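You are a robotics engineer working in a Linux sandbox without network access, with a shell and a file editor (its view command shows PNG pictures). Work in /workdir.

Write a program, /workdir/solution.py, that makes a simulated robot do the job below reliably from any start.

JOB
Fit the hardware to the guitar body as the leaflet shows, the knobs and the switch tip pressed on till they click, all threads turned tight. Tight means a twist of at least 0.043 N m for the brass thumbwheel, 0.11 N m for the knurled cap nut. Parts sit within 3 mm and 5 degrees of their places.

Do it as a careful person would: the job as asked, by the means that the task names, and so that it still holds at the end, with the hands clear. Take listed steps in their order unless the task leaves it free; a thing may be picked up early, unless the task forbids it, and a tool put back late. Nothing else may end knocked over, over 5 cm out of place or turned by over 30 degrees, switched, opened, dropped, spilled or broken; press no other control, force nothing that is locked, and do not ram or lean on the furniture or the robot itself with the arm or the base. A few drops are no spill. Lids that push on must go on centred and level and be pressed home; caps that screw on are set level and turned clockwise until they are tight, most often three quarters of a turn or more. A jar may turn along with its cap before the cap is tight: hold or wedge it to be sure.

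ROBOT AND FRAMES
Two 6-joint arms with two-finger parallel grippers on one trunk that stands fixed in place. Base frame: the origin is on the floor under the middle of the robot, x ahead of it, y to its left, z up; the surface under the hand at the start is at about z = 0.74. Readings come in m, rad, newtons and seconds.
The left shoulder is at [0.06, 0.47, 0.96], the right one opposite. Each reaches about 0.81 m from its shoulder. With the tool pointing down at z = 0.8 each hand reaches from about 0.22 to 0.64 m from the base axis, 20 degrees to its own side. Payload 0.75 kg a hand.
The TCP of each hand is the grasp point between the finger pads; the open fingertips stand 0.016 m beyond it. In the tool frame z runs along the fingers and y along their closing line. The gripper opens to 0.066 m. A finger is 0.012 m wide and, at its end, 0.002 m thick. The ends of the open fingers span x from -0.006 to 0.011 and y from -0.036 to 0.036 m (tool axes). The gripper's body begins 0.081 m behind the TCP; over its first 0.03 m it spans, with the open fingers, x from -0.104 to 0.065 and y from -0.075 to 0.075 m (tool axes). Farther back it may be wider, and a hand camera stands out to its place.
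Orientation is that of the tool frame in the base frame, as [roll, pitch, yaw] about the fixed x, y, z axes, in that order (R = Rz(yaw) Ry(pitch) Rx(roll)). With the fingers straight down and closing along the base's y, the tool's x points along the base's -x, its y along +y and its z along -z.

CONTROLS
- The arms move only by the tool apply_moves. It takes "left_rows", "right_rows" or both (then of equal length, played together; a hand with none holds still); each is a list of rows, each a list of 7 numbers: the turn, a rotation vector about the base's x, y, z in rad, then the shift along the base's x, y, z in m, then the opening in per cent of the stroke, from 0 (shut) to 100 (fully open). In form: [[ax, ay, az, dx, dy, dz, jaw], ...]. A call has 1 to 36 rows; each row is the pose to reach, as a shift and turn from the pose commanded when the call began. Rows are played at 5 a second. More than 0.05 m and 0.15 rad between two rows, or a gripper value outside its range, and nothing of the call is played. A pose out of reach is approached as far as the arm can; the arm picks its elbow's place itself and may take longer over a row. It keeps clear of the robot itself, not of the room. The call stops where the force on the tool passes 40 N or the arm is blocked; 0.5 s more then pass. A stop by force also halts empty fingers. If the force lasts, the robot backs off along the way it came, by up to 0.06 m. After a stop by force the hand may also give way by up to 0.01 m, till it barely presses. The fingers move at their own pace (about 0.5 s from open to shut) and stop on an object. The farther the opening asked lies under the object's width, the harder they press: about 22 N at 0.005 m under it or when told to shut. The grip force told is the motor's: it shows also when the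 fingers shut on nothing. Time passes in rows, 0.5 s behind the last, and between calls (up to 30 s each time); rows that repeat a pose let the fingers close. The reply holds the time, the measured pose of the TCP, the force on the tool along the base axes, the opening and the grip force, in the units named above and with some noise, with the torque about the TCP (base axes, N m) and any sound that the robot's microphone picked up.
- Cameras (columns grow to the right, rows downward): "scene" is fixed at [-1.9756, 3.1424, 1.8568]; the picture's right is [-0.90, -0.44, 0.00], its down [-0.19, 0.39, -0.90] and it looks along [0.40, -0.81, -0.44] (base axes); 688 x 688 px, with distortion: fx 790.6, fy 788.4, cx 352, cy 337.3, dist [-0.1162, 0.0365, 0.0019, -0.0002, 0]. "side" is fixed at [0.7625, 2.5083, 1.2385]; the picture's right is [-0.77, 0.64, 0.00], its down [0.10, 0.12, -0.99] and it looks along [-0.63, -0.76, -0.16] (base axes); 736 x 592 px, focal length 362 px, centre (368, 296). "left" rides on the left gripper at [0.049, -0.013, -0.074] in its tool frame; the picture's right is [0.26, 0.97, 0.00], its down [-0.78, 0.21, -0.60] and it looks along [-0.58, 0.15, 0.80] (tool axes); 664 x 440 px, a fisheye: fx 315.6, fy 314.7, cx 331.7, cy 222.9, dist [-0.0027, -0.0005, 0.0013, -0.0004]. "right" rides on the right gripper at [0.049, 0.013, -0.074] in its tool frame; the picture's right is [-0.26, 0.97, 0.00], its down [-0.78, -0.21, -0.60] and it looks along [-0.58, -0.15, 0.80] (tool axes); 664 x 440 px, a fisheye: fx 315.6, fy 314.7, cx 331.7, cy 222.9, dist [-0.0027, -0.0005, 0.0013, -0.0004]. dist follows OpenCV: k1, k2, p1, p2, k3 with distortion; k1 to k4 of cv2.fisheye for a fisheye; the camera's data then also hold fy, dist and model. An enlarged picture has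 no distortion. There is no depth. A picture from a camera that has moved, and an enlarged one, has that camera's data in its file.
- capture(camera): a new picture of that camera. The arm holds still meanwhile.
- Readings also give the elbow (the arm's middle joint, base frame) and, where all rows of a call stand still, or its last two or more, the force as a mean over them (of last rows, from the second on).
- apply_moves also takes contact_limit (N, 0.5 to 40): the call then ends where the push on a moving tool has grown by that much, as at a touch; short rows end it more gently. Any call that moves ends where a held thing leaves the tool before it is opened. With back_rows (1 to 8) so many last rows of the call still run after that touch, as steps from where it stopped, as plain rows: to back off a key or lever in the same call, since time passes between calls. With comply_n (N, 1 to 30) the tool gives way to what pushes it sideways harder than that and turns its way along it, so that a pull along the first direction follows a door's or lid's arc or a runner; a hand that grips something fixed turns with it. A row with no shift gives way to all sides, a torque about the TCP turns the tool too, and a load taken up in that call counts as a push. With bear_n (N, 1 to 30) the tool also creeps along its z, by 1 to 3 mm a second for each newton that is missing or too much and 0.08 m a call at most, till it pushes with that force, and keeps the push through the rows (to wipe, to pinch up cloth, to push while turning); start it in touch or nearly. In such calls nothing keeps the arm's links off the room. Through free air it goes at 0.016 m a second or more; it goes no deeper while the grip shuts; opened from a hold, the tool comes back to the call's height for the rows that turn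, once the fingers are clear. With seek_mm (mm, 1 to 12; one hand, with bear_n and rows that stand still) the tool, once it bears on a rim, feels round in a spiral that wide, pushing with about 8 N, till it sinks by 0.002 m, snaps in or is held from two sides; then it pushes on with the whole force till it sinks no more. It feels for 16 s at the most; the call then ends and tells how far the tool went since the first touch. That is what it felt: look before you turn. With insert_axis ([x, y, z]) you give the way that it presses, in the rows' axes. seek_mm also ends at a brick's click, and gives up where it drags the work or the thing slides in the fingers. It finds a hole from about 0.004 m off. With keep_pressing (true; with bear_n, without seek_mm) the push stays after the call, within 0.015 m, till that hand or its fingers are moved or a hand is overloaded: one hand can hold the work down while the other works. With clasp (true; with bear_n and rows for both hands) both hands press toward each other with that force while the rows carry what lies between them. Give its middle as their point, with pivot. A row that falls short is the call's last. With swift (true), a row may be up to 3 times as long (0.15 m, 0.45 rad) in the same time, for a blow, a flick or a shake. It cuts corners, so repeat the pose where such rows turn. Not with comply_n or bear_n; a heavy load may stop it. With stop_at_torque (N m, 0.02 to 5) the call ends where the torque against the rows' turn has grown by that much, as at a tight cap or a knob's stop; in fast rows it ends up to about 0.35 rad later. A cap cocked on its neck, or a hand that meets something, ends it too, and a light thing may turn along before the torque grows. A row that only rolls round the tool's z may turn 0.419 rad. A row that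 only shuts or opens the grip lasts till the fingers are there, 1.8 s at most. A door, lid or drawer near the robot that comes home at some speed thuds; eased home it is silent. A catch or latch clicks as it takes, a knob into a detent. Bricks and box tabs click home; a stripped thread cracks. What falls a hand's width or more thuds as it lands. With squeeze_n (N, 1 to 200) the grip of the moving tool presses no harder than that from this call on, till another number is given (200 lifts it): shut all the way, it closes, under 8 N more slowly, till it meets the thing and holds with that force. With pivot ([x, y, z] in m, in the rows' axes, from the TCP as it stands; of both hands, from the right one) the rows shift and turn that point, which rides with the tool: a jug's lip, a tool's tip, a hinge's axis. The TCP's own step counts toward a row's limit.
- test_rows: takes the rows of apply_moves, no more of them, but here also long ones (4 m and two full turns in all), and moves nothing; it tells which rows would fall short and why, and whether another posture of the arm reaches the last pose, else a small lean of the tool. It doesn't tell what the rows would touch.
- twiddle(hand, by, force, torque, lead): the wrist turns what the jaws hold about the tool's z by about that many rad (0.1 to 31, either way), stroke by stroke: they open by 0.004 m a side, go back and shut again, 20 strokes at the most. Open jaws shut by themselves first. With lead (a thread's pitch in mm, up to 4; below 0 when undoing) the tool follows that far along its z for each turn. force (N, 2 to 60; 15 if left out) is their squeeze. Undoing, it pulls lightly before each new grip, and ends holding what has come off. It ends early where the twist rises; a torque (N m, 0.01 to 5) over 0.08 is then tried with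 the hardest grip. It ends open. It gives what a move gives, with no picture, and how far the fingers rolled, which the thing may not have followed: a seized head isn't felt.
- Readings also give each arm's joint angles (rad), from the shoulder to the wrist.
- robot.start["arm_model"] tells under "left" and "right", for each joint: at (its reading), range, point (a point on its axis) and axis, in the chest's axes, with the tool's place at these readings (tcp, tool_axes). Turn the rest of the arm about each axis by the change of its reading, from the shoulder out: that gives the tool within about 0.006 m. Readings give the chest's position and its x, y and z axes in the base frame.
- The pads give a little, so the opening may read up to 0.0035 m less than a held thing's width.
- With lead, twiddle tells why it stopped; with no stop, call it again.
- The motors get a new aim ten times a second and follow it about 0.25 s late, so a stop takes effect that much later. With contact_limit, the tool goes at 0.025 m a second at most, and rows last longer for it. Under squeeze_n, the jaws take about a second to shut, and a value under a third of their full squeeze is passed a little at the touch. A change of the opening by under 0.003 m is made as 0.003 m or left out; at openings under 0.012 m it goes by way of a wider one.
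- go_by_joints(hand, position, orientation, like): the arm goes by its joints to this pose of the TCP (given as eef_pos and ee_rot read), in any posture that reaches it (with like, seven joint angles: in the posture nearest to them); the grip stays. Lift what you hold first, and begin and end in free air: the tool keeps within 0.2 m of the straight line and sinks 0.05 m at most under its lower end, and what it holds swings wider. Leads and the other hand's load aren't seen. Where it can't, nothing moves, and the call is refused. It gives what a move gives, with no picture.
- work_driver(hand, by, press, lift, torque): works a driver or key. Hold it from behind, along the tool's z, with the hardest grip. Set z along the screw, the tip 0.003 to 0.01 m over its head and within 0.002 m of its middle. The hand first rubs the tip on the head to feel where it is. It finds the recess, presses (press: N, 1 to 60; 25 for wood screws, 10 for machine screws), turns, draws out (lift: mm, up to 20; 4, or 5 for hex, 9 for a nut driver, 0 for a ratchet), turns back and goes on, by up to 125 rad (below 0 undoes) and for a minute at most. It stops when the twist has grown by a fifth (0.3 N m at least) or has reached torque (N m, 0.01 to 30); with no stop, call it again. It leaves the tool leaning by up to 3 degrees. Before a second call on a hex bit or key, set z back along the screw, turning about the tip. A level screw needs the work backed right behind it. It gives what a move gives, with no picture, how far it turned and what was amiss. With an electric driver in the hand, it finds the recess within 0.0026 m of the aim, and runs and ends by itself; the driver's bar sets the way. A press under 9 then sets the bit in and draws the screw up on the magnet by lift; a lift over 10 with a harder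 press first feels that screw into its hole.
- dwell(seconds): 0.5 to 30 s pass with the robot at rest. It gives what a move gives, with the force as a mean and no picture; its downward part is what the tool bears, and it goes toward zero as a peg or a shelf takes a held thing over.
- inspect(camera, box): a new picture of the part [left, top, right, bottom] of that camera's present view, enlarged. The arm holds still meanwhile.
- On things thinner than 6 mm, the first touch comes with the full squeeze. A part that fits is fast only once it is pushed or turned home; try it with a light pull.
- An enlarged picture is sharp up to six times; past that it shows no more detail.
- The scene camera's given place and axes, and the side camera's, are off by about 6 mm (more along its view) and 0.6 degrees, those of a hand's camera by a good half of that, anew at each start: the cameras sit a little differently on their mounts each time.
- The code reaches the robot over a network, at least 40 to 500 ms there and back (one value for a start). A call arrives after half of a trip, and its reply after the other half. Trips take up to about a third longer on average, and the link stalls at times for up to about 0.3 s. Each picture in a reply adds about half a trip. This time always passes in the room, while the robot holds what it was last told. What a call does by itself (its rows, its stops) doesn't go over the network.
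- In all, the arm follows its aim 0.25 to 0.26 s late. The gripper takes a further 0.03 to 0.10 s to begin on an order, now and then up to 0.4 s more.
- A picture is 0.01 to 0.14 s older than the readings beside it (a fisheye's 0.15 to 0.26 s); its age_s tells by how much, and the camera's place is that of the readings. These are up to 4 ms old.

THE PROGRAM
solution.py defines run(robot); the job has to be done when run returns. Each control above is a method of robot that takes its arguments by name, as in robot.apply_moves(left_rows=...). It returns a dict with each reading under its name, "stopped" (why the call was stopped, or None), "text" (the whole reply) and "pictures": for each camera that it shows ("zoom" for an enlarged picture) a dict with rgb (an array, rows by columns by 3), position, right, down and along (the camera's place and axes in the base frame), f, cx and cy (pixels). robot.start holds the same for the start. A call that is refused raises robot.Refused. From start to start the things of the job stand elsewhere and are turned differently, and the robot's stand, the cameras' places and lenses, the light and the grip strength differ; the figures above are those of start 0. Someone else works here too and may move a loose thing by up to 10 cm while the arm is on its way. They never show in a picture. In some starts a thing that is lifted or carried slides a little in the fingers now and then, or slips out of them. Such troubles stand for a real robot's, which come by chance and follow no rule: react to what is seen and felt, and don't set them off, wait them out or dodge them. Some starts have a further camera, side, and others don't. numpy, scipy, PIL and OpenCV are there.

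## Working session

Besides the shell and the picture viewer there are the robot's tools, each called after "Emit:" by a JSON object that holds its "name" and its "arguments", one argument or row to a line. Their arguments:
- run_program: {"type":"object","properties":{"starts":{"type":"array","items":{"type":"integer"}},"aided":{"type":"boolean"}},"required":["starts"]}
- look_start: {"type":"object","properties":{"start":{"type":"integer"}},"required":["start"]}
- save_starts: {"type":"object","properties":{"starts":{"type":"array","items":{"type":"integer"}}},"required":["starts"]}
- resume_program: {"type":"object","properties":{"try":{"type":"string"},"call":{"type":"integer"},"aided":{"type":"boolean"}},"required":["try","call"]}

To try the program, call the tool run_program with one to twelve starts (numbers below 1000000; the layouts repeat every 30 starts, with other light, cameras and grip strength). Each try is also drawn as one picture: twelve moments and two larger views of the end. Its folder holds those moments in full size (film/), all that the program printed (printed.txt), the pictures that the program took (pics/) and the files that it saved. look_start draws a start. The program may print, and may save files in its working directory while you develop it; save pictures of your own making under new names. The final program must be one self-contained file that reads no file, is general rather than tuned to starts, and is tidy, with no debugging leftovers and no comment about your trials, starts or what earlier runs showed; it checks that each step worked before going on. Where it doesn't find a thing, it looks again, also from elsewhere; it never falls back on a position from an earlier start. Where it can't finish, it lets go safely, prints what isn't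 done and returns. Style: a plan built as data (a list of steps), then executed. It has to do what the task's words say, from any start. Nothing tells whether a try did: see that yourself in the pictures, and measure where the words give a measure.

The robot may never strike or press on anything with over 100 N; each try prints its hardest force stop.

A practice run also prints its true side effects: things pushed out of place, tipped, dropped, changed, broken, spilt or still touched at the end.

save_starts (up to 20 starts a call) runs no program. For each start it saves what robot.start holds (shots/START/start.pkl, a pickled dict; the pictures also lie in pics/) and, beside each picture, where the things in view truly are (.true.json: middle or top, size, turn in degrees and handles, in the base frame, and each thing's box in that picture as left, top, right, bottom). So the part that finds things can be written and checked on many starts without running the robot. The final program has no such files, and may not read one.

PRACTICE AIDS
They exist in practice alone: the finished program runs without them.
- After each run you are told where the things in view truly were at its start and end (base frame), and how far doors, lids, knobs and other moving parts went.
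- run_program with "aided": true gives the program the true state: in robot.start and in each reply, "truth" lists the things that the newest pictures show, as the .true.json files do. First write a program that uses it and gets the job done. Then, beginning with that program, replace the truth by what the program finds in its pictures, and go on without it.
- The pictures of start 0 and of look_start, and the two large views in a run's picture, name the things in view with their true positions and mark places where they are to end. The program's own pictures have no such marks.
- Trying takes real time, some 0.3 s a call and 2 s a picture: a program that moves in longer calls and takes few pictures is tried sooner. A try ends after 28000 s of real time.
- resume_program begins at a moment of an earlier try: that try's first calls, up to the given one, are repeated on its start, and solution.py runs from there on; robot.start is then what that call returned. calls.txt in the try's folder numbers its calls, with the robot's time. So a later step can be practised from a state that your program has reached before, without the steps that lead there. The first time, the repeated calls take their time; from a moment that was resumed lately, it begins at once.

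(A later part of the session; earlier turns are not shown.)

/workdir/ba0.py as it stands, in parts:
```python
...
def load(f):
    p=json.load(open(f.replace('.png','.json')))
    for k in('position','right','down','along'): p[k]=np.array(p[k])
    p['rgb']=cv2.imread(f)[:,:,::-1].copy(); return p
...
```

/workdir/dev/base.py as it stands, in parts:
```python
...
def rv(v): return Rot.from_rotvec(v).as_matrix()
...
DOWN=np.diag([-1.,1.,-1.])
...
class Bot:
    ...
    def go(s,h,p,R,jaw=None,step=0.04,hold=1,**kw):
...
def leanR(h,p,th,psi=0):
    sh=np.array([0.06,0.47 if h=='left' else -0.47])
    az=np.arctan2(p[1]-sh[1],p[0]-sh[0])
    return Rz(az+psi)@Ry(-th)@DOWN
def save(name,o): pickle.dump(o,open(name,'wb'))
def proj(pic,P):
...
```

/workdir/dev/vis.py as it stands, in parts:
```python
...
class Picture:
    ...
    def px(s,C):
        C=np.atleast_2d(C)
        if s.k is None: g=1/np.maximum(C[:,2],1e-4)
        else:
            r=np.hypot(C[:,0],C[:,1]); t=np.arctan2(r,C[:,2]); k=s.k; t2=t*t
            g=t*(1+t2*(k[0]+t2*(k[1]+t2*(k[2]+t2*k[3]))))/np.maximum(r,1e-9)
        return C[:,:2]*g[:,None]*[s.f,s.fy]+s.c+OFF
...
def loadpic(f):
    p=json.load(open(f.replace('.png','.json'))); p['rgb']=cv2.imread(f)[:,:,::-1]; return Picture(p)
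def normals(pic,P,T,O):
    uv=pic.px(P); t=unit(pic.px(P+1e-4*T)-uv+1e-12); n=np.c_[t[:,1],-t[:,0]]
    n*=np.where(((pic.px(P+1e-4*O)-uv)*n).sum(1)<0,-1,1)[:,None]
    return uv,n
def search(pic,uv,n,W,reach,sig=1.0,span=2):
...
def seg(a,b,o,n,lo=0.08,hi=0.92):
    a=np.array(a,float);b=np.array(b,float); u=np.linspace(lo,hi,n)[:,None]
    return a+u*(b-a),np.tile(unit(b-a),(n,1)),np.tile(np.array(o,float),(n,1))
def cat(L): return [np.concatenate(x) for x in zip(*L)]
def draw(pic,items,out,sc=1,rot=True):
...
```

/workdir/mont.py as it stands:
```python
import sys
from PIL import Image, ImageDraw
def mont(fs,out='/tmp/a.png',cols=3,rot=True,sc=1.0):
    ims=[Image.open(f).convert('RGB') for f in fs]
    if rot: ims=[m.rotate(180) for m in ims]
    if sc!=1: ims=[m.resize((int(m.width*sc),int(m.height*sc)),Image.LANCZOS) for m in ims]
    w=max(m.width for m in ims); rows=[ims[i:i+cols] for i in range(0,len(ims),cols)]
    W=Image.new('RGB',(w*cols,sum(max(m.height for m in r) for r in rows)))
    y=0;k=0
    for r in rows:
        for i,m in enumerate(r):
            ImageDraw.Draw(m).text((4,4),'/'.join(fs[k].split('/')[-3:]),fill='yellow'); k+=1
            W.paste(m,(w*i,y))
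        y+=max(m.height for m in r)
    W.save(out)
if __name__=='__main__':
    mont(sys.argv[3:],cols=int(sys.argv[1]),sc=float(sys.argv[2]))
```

```bash
cd /workdir; cat > fing.py <<'E'
exec(open('/workdir/dev/base.py').read());exec(open('/workdir/dev/vis.py').read())
from scipy.optimize import least_squares
from scipy.sparse import lil_matrix
def mount(h):
    s=1 if h=='right' else -1
    R=np.array([[-0.2563*s,0.9666,0],[-0.776,-0.2045*s,-0.5967],[-0.5763,-0.1535*s,0.8025]]).T
    return np.array([0.0485,0.013*s,-0.0748]),Rot.from_matrix(R).as_matrix()
V=[] # pic, hand, width, group
G=0
for st in (0,2,5,7):
    L=pickle.load(open(f'runs/008_start{st}/log.pkl','rb'))
    for d,w in zip(L[-5:],(0,1,2,3,4)):
        if w==4: continue
        V.append((Picture(d['c']['pictures']['right']),'right',w,G))
        if 'z' in d: V.append((Picture(d['z']['pictures']['zoom']),'right',w,G))
    G+=1
del L
def model(g,h,w):
    x1,z1,x2,z2,xa,ya,c0,xc,yc,xd,yd=g[:11]; hw=g[11+w]
    s0=1 if h=='right' else -1
    out=[]
    for s in(s0,-s0):
        f=lambda x,y,z:[x,s*(y+hw),z]
        if s!=s0 or w<2:
            out.append(seg(f(x1,0,z1),f(xa,ya,-0.02),[-1,0,0],10,0.05,0.95))
            out.append(seg(f(x1,0,z1),f(x2,0,z2),[0,0,1],6,0.2,0.8))
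        elif w==2: out.append(seg(f(x2,0,z2),f(xd,yd,-0.02),[0,-s,0],8,0.05,0.7))
        out.append(seg(f(x2,c0,z2),f(xc,yc,-0.02),[1,s,0],10,0.05,0.8))
    return cat(out)
g=np.array([-0.001,.016,.0095,.016,-.008,0,0.0005,.026,.016,.026,0,.033,.02,.01,.003])
M=np.zeros((G,6)); M[:,:3]=[-0.003,0.003,0]
def tocam(h,m,P,d=False):
    t,R=mount(h); R=rv(m[3:])@R
    return P@R if d else (P-t-m[:3])@R
import sys
def show():
    ims=[]
    for pic,h,w,k in V[:12]:
        P,T,O=model(g,h,w); ims.append(cv2.resize(draw(pic,[(pic.px(tocam(h,M[k],P)),(0,255,0))],None),(500,500*pic.h//pic.w)))
    ims=[cv2.copyMakeBorder(i,0,500-len(i),0,0,0) for i in ims]
    cv2.imwrite('/tmp/a.png',np.vstack([np.hstack(ims[i:i+4]) for i in(0,4,8)]))
for it,reach in enumerate([25,20,15,10,6,4,3,2,2]):
    C=[]
    for pic,h,w,k in V:
        P,T,O=model(g,h,w);uv,n=normals(pic,tocam(h,M[k],P),tocam(h,M[k],T,1),tocam(h,M[k],O,1))
        off,st=search(pic,uv,n,np.tile([-1.,-.5,0],(len(uv),1)),reach*pic.f/315,span=1)
        C.append((uv+off[:,None]*n,n,st>8))
    def res(x):
        g=x[:15];M=x[15:].reshape(-1,6);r=[(g[11]-0.033)*1e5]
        for (pic,h,w,k),(u,n,ok) in zip(V,C):
            r+=list((((pic.px(tocam(h,M[k],model(g,h,w)[0]))-u)*n).sum(1))[ok])
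        return np.r_[r,(M/([.003]*3+[.006]*3)).ravel()*.3,(g-g0)/0.01*.3]
    g0=g.copy()
    q=least_squares(res,np.r_[g,M.ravel()],x_scale=0.003,loss='cauchy',f_scale=max(.4,reach/6),max_nfev=15)
    g=q.x[:15];M=q.x[15:].reshape(-1,6)
    print(reach,np.median(np.abs(q.fun)).round(2),(g*1000).round(2))
print((M*1000).round(2)); show()
pickle.dump((g,M),open('fing.pkl','wb'))
E
python3 fing.py
```

```text
25 0.74 [ -0.33  16.46   9.04  16.17 -11.6    2.53 -11.19  17.68  13.02  25.85
  -0.04  33.16  20.03  10.02   3.06]
20 0.25 [ -0.08   8.18  10.32   8.12 -11.09   3.24   2.96  14.55  18.41  22.06
  -2.67  33.    19.96   9.82   2.87]
15 0.16 [ -0.31   8.9    9.67   9.04 -10.8    2.95   1.67  15.49  14.57  23.93
   8.46  33.    19.99   9.9    2.97]
10 0.16 [ -0.27  12.64   9.83  13.02 -12.02   3.28   1.3   16.02  17.04  22.53
  14.47  33.    20.01   9.91   2.99]
6 0.13 [ -0.21  13.48   9.67  13.57 -12.38   3.4    1.99  16.29  17.11  23.44
  14.66  33.    20.     9.9    2.96]
4 0.12 [ -0.11  14.14   9.79  14.24 -12.53   3.48   1.96  16.51  17.44  23.42
  17.62  33.    20.     9.89   2.96]
3 0.12 [  0.06  14.69   9.95  14.76 -12.59   3.55   1.99  16.77  17.71  22.6
  22.91  33.    20.01   9.89   2.95]
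2 0.12 [  0.11  15.16  10.    15.23 -12.74   3.61   2.02  16.93  17.89  23.76
  23.13  33.    20.     9.89   2.95]
2 0.12 [  0.51  15.49  10.4   15.55 -12.44   3.64   2.02  17.41  18.01  20.89
  48.61  33.    20.01   9.89   2.95]
[[ 2.97  1.27 -1.64  1.59 -0.1   4.51]
 [ 5.58 -0.12 -1.65  3.11  1.22 -3.2 ]
 [-2.56  3.   -0.78  5.72 -1.73  3.92]
 [-2.85  0.46  5.28  3.09  0.24  2.91]]
```

View /tmp/a.png

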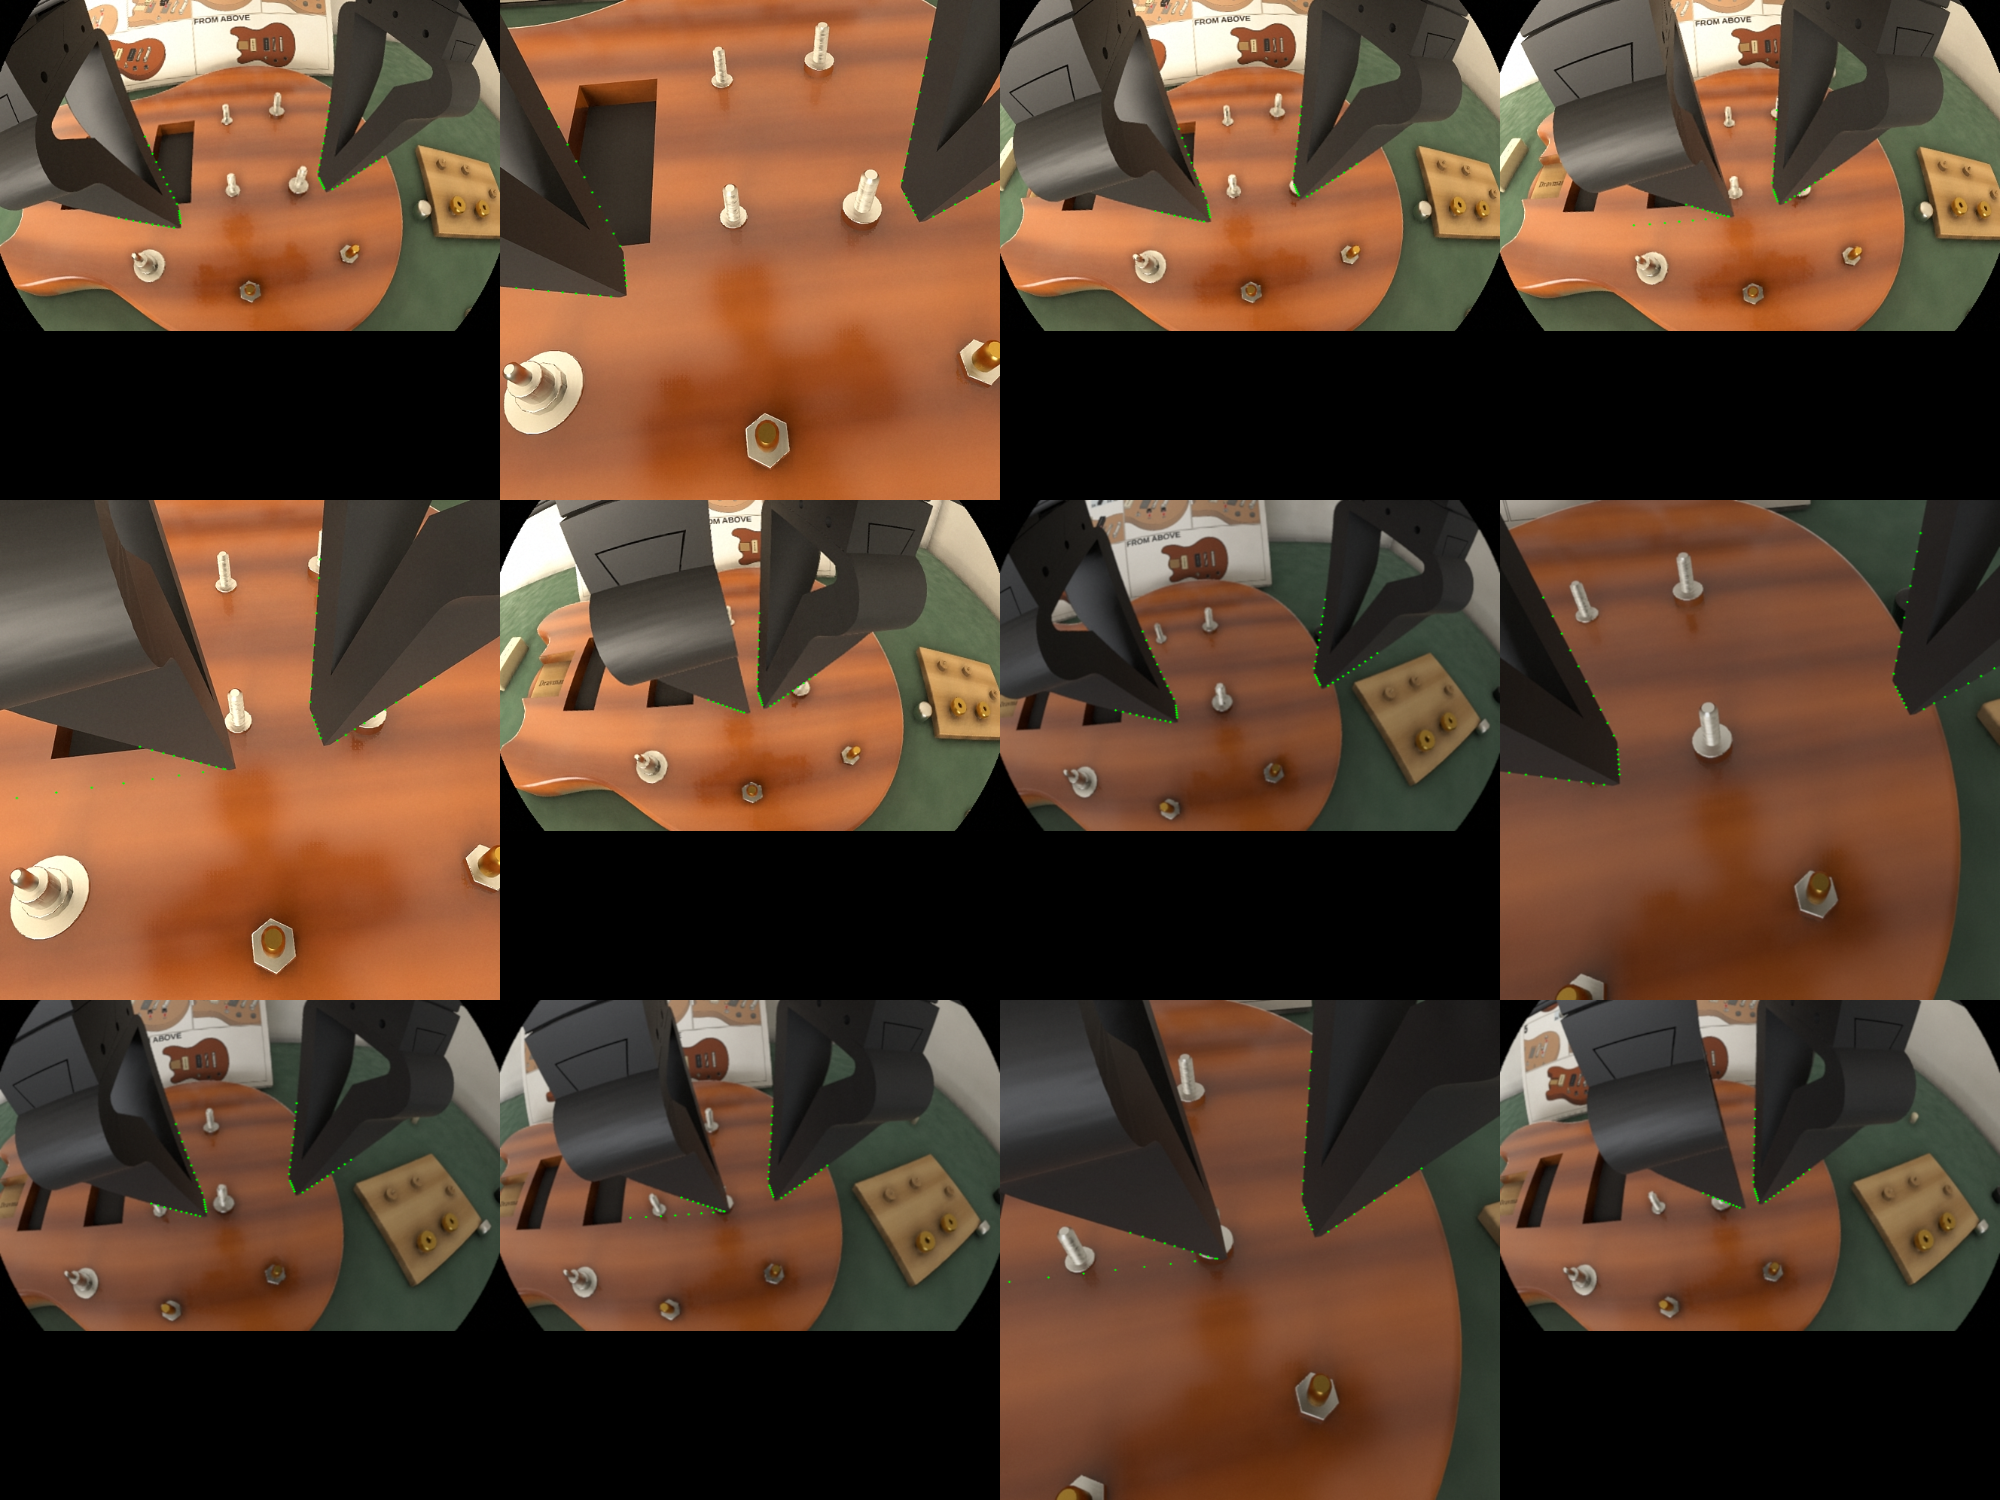

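```bash
cd /workdir; cat > fing2.py <<'E'
exec(open('/workdir/dev/base.py').read());exec(open('/workdir/dev/vis.py').read())
from scipy.optimize import least_squares
src=open('fing.py').read()
exec(src[src.index('def mount'):src.index('V=[]')]); exec(src[src.index('def model'):src.index('g=np.array')]); exec(src[src.index('def tocam'):src.index('import sys')])
g,_=pickle.load(open('fing.pkl','rb'))
out=[]
for st in range(30):
  for h in('left','right'):
    pic=loadpic(f'shots/{st}/pics/000_{h}.png')
    P,T,O=model(g,h,0)
    gx=cv2.Sobel(cv2.GaussianBlur(pic.img[...,1],(0,0),2),cv2.CV_32F,1,0)/8;gy=cv2.Sobel(cv2.GaussianBlur(pic.img[...,1],(0,0),2),cv2.CV_32F,0,1)/8
    best=(-1,)
    gr=np.arange(-.010,.0101,.001)
    ms=np.array(np.meshgrid(gr,gr,gr)).reshape(3,-1).T
    t,R=mount(h)
    uv,n=normals(pic,(P-t)@R,T@R,O@R)
    U=pic.px(((P[None]-t-ms[:,None])@R).reshape(-1,3)).reshape(len(ms),-1,2).astype(np.float32)
    s=cv2.remap(gx,U[...,0],U[...,1],1)*n[:,0]+cv2.remap(gy,U[...,0],U[...,1],1)*n[:,1]
    m=np.r_[ms[np.minimum(np.abs(s),5).sum(1).argmax()],0,0,0]
    for reach in(4,2,2):
        uv,n=normals(pic,tocam(h,m,P),tocam(h,m,T,1),tocam(h,m,O,1))
        off,s=search(pic,uv,n,np.tile([-.3,-1,0],(len(uv),1)),reach,span=1)
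        u=uv+off[:,None]*n;ok=s>3
        q=least_squares(lambda m:np.r_[((pic.px(tocam(h,m,P))-u)*n).sum(1)[ok],m/([.003]*3+[.006]*3)*.3],m,x_scale=.003,loss='cauchy',f_scale=.4);m=q.x
    out.append(m); print(st,h,(m*1000).round(1),ok.sum(),np.median(np.abs(q.fun)).round(2))
out=np.array(out)*1000
for a in(out[0::2],out[1::2],out): print(a.mean(0).round(2),a.std(0).round(2))
E
python3 fing2.py | tail -25
```

```text
19 left [ 0.6  1.2  6.   1.4  6.7 -6.8] 46 0.08
19 right [ 8.2  4.4  0.4  8.1 -1.4  1.3] 46 0.11
20 left [ 6.3  3.  -7.1 -5.  -3.8 -2. ] 49 0.13
20 right [-0.1  4.6 -2.4 -1.3 -7.7 -2.3] 50 0.09
21 left [ 0.  0. -0. -0.  0. -0.] 48 0.38
21 right [4.1 1.2 2.1 4.4 4.4 2.7] 52 0.12
22 left [-6.8  1.2  6.8 -1.6 -2.8  1.1] 45 0.11
22 right [ 0.3  1.1 -2.   3.6 -3.8  6.2] 51 0.07
23 left [ 2.8  0.2 -3.6 -2.9 -2.1 -0.8] 45 0.07
23 right [ 0.9 -0.7  2.1  0.9 -2.6  2.1] 51 0.08
24 left [ 7.1 -6.7 -4.   1.9 -0.8 -4.5] 46 0.09
24 right [ 0.2 -1.6  5.5 -1.3 -3.5 -1.2] 52 0.07
25 left [ 3.9 -1.3  0.5 -3.7  8.6  2.1] 38 0.07
25 right [-1.5 -2.1  1.6  4.   4.2  4.8] 46 0.07
26 left [ 2.7  1.4  2.2 -1.1  0.3  2.4] 40 0.1
26 right [-2.6  2.4  3.7 -2.  -3.8  5. ] 51 0.07
27 left [ 3.9 -1.1  0.8  4.2  3.   1.4] 45 0.07
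27 right [ 3.3 -1.1 -1.   1.3 -0.2  5. ] 49 0.11
28 left [-0.6 -1.  -2.9  4.  -1.1 -4.3] 44 0.09
28 right [ 0.4 -2.1  1.5  4.2 -6.9  3.3] 51 0.08
29 left [ 1.3 -1.9  3.1 -0.1  1.4  0.7] 46 0.12
29 right [ 2.8  0.7 -0.1  1.2  0.1  7.4] 52 0.09
[ 1.47 -0.15  0.66 -1.9  -0.15 -1.78] [2.94 2.03 4.13 3.03 3.31 3.54]
[ 1.53  0.66  1.26  1.57 -1.2   2.01] [2.89 1.91 3.24 2.75 3.66 3.21]
[ 1.5   0.25  0.96 -0.16 -0.68  0.11] [2.91 2.01 3.73 3.37 3.53 3.88]
```

```bash
cd /workdir; cat > dev/e1.py <<'E'
def run(robot):
    b=Bot(robot); L=[]
    h='right'
    G=np.array([0.5693,-0.078,0.785])
    F=dict(post=(-.037,-.047,.01),stud=(-.041,-.0927,.012),sw=(-.0878,.0089,.012),k1=(-.1076,-.051,.007),k2=(-.0957,-.1145,.007))
    b.go('left',[0.33,0.35,1.0],DOWN)
    def shot(tag,c=None,half=None,box=None):
        if box is None:
            r=robot.capture(camera=h); L.append((tag+'_full',b.last,r))
            return r['pictures'][h]
        r=robot.inspect(camera=h,box=[int(v) for v in box]); L.append((tag,b.last,r))
    def at(pic,n,half=45):
        u=proj(pic,G+F[n])[0]+[4,-4]; u=np.clip(u,[half,half],[664-half,440-half]); shot(n,box=[u[0]-half,u[1]-half,u[0]+half,u[1]+half])
    for p,th,psi,names in [([0.47,-0.13,0.86],0.75,-0.5,['k1']),([0.49,-0.075,0.86],0.75,-0.7,['sw']),([0.48,-0.19,0.86],0.75,-0.4,['k2']),([0.53,-0.15,0.865],0.75,-0.5,['post','stud'])]:
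        b.go(h,np.array(p)+[0,0,.03],leanR(h,p,th,psi))
        b.go(h,p,leanR(h,p,th,psi))
        pic=shot('a'); shot('w',box=[150,0,490,340])
        for n in names: at(pic,n,55)
    # overview pictures
    for p,th,psi in [([0.50,-0.15,0.97],0.0,-0.6),([0.52,-0.05,0.97],0.5,-0.6),([0.5,0.0,0.97],0.55,-0.2),([0.52,-0.2,0.97],0.0,0.6),([0.60,-0.2,0.95],0.1,0.9),([0.42,-0.05,0.95],0.0,-0.7)]:
        b.go(h,p,leanR(h,p,th,psi))
        pic=shot('o'); shot('w',box=[130,0,530,400])
    for i in range(8):
        r=robot.dwell(seconds=0.5); print(r['right_eef_pos'],r['right_ee_rot'],r['clock'])
    for i in range(8):
        r=robot.apply_moves(right_rows=[[0,0,0,0,0,0,100]]); print(r['right_eef_pos'],r['right_ee_rot'],r['clock'])
    save('log.pkl',L)
E
cat dev/base.py dev/e1.py > solution.py
```

```text
(no output)
```

Emit:
{"name": "run_program", "arguments": {
  "starts": [0]
}}

```text
start 0: the program ran to its end; ended at 58 s after 56 calls; force stops 0; side effects: none; picture: runs/009_start0/film.png
truly, at the start (base frame, m): cream pickup middle [0.628, 0.224, 0.753], turned -101.0 degrees; black pickup middle [0.517, 0.315, 0.753], turned -168.0 degrees; bridge middle [0.338, 0.093, 0.747], turned -95.0 degrees; stop tailpiece middle [0.641, 0.348, 0.747], turned -99.0 degrees; brass thumbwheel middle [0.493, -0.351, 0.759], turned 71.0 degrees; brass thumbwheel middle [0.478, -0.393, 0.759], turned 71.0 degrees; knurled cap nut middle [0.504, -0.31, 0.747], turned 20.0 degrees; knurled cap nut middle [0.413, -0.457, 0.747], turned 167.0 degrees; control knob middle [0.345, -0.047, 0.748], turned -85.0 degrees; control knob middle [0.268, -0.365, 0.748], turned 123.0 degrees; switch tip middle [0.383, -0.33, 0.748], turned -128.0 degrees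; peg board middle [0.507, -0.403, 0.75], turned -109.0 degrees; guitar body middle [0.568, -0.064, 0.773], turned -90.0 degrees
truly, at the end (base frame, m): cream pickup middle [0.628, 0.224, 0.753], turned -101.0 degrees; black pickup middle [0.517, 0.315, 0.753], turned -168.0 degrees; bridge middle [0.338, 0.093, 0.747], turned -95.0 degrees; stop tailpiece middle [0.641, 0.348, 0.747], turned -99.0 degrees; brass thumbwheel middle [0.493, -0.351, 0.759], turned 71.0 degrees; brass thumbwheel middle [0.478, -0.393, 0.759], turned 71.0 degrees; knurled cap nut middle [0.504, -0.31, 0.747], turned 20.0 degrees; knurled cap nut middle [0.413, -0.457, 0.747], turned 167.0 degrees; control knob middle [0.345, -0.047, 0.748], turned -85.0 degrees; control knob middle [0.268, -0.365, 0.748], turned 123.0 degrees; switch tip middle [0.383, -0.33, 0.748], turned -128.0 degrees; guitar body middle [0.568, -0.064, 0.773], turned -90.0 degrees; pole piece middle [0.225, 0.623, 0.758], turned 90.0 degrees; pickup cover middle [0.4, 0.65, 0.752], turned -93.0 degrees; wound coil middle [0.31, 0.655, 0.747], turned -86.0 degrees; pole piece middle [0.225, 0.651, 0.758], turned 90.0 degrees
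go left [0.33 0.35 1.  ] err [-0.3 -1.7  8.1] [-0.78  0.29  0.09] None [3.3, -1.7, 0.3] [] t 2.8
go right [ 0.47 -0.13  0.89] err [-1.  -3.1  0.3] [-0.22 -0.51  0.06] None [0.1, -1.3, 2.0] [] t 5.2
go right [ 0.47 -0.13  0.86] err [-0.2 -2.1  2.5] [-0.11 -0.66  0.25] None [-0.7, 0.3, 1.7] [] t 6.4
go right [ 0.49  -0.075  0.89 ] err [-3.4 -6.7 -2.8] [-0.45  0.04 -0.09] None [-2.5, -4.3, 0.1] [] t 9.2
go right [ 0.49  -0.075  0.86 ] err [-0.5 -2.7  1.7] [-0.22 -0.35  0.33] None [0.8, 0.4, 1.2] [] t 10.4
go right [ 0.48 -0.19  0.89] err [-2.8 -1.1 -7.2] [-0.41  0.68  0.06] None [3.2, 3.1, -1.7] [] t 13.4
go right [ 0.48 -0.19  0.86] err [-1.3  1.   3. ] [ 0.21 -0.31  0.46] None [-0.4, 1.2, 1.4] [] t 14.6
go right [ 0.53  -0.15   0.895] err [-2.9 -5.7 -2.9] [-0.46  0.13  0.09] None [-2.6, -3.5, 0.2] [] t 17.4
go right [ 0.53  -0.15   0.865] err [ 0.2 -2.7  3.3] [ 0.09 -0.62  0.13] None [1.4, 0.8, 1.6] [] t 18.6
go right [ 0.5  -0.15  0.97] err [-1.9 -1.2 -4.2] [-0.38 -0.01 -0.13] None [-6.6, -3.9, -2.3] [] t 22.7
go right [ 0.52 -0.05  0.97] err [-1.6 -0.8 -2.6] [-0.57  0.21  0.2 ] None [-1.3, -0.9, 0.7] [] t 25.6
go right [0.5  0.   0.97] err [  1.9  -3.4 -18.4] [-0.83  1.03 -0.26] None [5.4, 6.4, 0.5] [] t 28.4
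go right [ 0.52 -0.2   0.97] err [-1.5 -2.4 -2.8] [ 0.56  1.17 -0.41] None [-6.0, -2.8, -2.4] [] t 31.5
go right [ 0.6  -0.2   0.95] err [-26.4   0.7   1.7] [-1.33  1.78 -4.29] None [0.4, 0.6, 0.2] [] t 34.1
go right [ 0.42 -0.05  0.95] err [-27.9  -2.1  -1.5] [-1.44  1.95 -3.79] None [-3.6, -4.0, -1.8] [] t 38.0
[0.3923, -0.0519, 0.9488] [-3.12, -0.035, -3.045] 40.2
[0.3924, -0.0518, 0.9489] [-3.122, -0.035, -3.047] 41.6
[0.3924, -0.0517, 0.949] [-3.122, -0.035, -3.047] 42.9
[0.3927, -0.0515, 0.9492] [-3.122, -0.035, -3.047] 44.2
[0.3928, -0.0514, 0.9493] [-3.122, -0.035, -3.047] 45.5
[0.3928, -0.0513, 0.9493] [-3.122, -0.035, -3.047] 46.8
[0.3929, -0.0513, 0.9494] [-3.122, -0.035, -3.047] 48.1
[0.3929, -0.0512, 0.9494] [-3.122, -0.035, -3.047] 49.4
[0.3929, -0.0512, 0.9495] [-3.122, -0.035, -3.047] 50.4
[0.393, -0.0512, 0.9495] [-3.122, -0.035, -3.047] 51.4
[0.393, -0.0512, 0.9495] [-3.124, -0.035, -3.048] 52.4
[0.393, -0.0511, 0.9495] [-3.124, -0.033, -3.047] 53.4
[0.393, -0.0511, 0.9495] [-3.124, -0.033, -3.047] 54.5
[0.393, -0.0511, 0.9496] [-3.124, -0.033, -3.047] 55.5
[0.3931, -0.0511, 0.9496] [-3.124, -0.033, -3.047] 56.5
[0.3931, -0.051, 0.9496] [-3.124, -0.033, -3.047] 57.5
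```

```bash
cd /workdir; python3 - <<'E'
import pickle
from PIL import Image
L=pickle.load(open('runs/009_start0/log.pkl','rb'))
fs=[]
for i,(t,l,r) in enumerate(L):
    p=list(r['pictures'].values())[0]
    if t in('k1','sw','k2','post','stud') or (t=='w' and i>12):
        Image.fromarray(p['rgb']).save(f'/tmp/v{i}.png'); fs.append(f'/tmp/v{i}.png')
from mont import mont
mont(fs,cols=4,sc=0.72)
E
```

```text
(no output)
```

View /tmp/a.png

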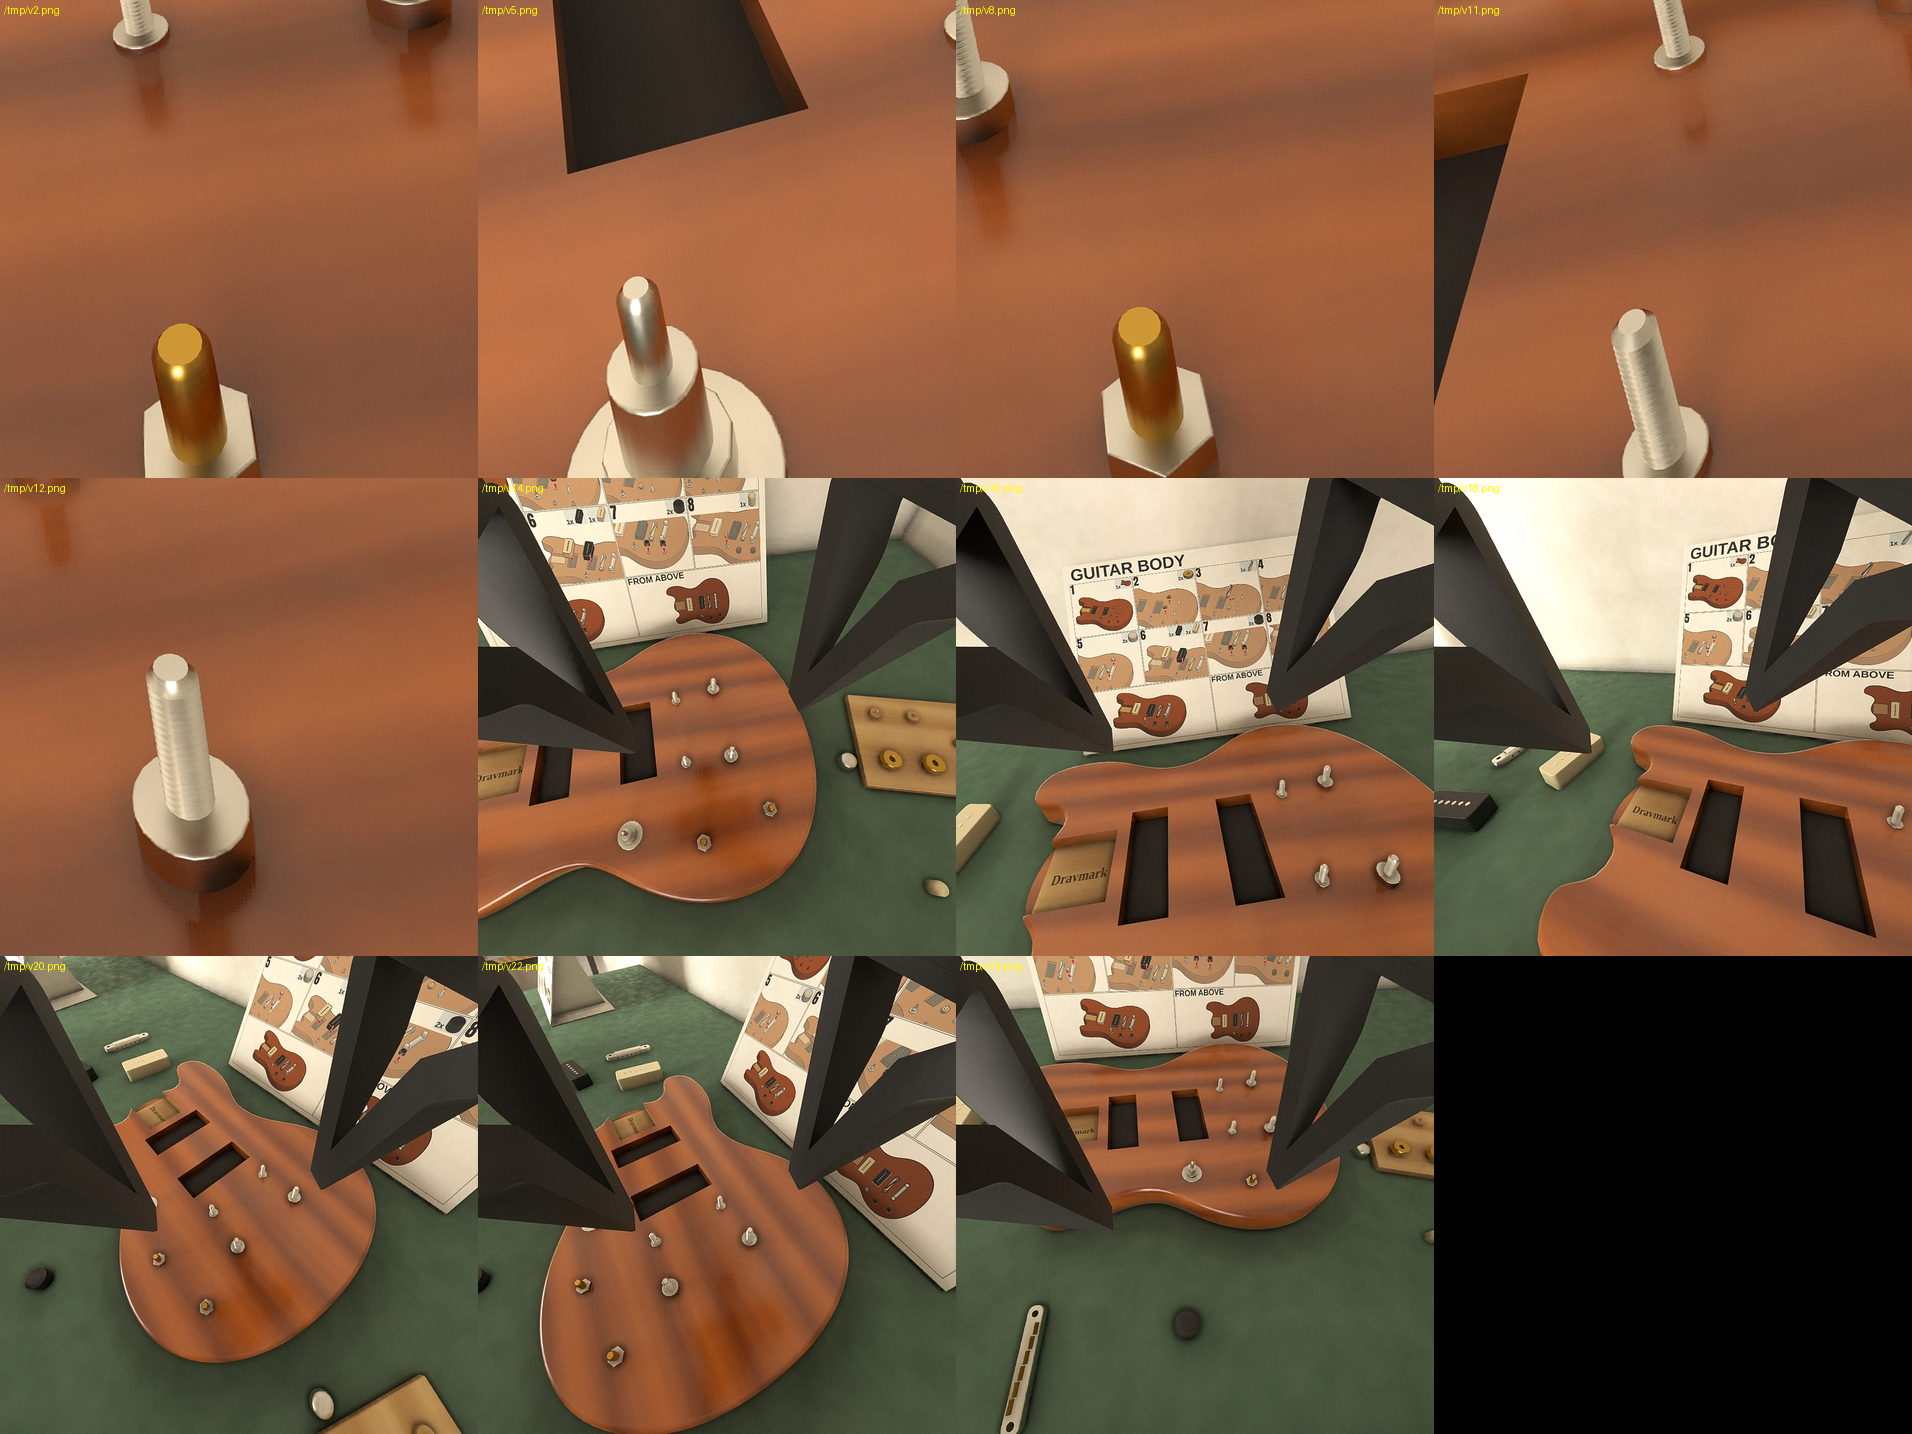

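```bash
cd /workdir; cat >> dev/vis.py <<'E'
def mount0(h):
    s=1 if h=='right' else -1
    R=np.array([[-0.2563*s,0.9666,0],[-0.776,-0.2045*s,-0.5967],[-0.5763,-0.1535*s,0.8025]]).T
    return np.array([0.0485,0.013*s,-0.0748]),Rot.from_matrix(R).as_matrix()
E
cat > fing3.py <<'E'
exec(open('/workdir/dev/base.py').read());exec(open('/workdir/dev/vis.py').read())
from scipy.optimize import least_squares
g,M=pickle.load(open('fing.pkl','rb'))
M[:,:3]-=[.0015,0,.001]
L=pickle.load(open('runs/008_start5/log.pkl','rb'))
P=[Picture(d['c']['pictures']['right']) for d in L[-5:]]
W=[.066,.04,.02,.006,0];O=[(0,0),(597,0),(1194,0),(0,396),(597,396)]
t,R=mount0('right');t=t+M[2,:3];R=rv(M[2,3:])@R
def un(X,Y,i): return [663.5-(X+.5-O[i][0])/.9,439.5-(Y+.5-O[i][1])/.9]
pts={'bulge outer low':[(1,{1:(660,268),2:(1310,260),3:(160,647),4:(790,641)}),(-1,{0:(572,158),1:(1148,160),2:(1722,165),3:(508,566),4:(1094,566)})],
'bulge inner low':[(1,{0:(82,258),1:(785,241),2:(1460,222),3:(308,608),4:(941,598)}),(-1,{0:(533,165),1:(1098,170),2:(1662,175),3:(440,580),4:(1025,582)})],
'outer top':[(1,{1:(605,185),2:(1252,155),3:(106,540),4:(737,520)}),(-1,{0:(590,110),1:(1168,112),2:(1746,115),3:(534,512),4:(1119,512)})],
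'notch':[(1,{0:(120,243),1:(800,228)}),(-1,{0:(505,163),1:(1068,170),2:(1635,175),3:(410,579),4:(1000,580)})],
'farend':[(1,{0:(120,38),1:(770,37)}),(-1,{0:(421,12),1:(982,8),2:(1546,5)})],
}
for k,v in pts.items():
    def r(x): return np.concatenate([P[i].px(((x+[0,W[i]/2,0])*[1,s,1]-t)@R)[0]-un(*u,i) for s,d in v for i,u in d.items()])
    q=least_squares(r,[0.02,0.01,-0.03],x_scale=.01);print(k,(q.x*1000).round(1),np.abs(q.fun).max().round(1))
E
python3 fing3.py
```

```text
bulge outer low [ 26.9  25.4 -46.4] 7.3
bulge inner low [ 27.    5.8 -48.2] 10.5
outer top [ 23.3  25.5 -60.4] 22.8
notch [ 21.9   5.5 -42.1] 14.4
farend [-28.1   9.  -55.7] 9.1
```

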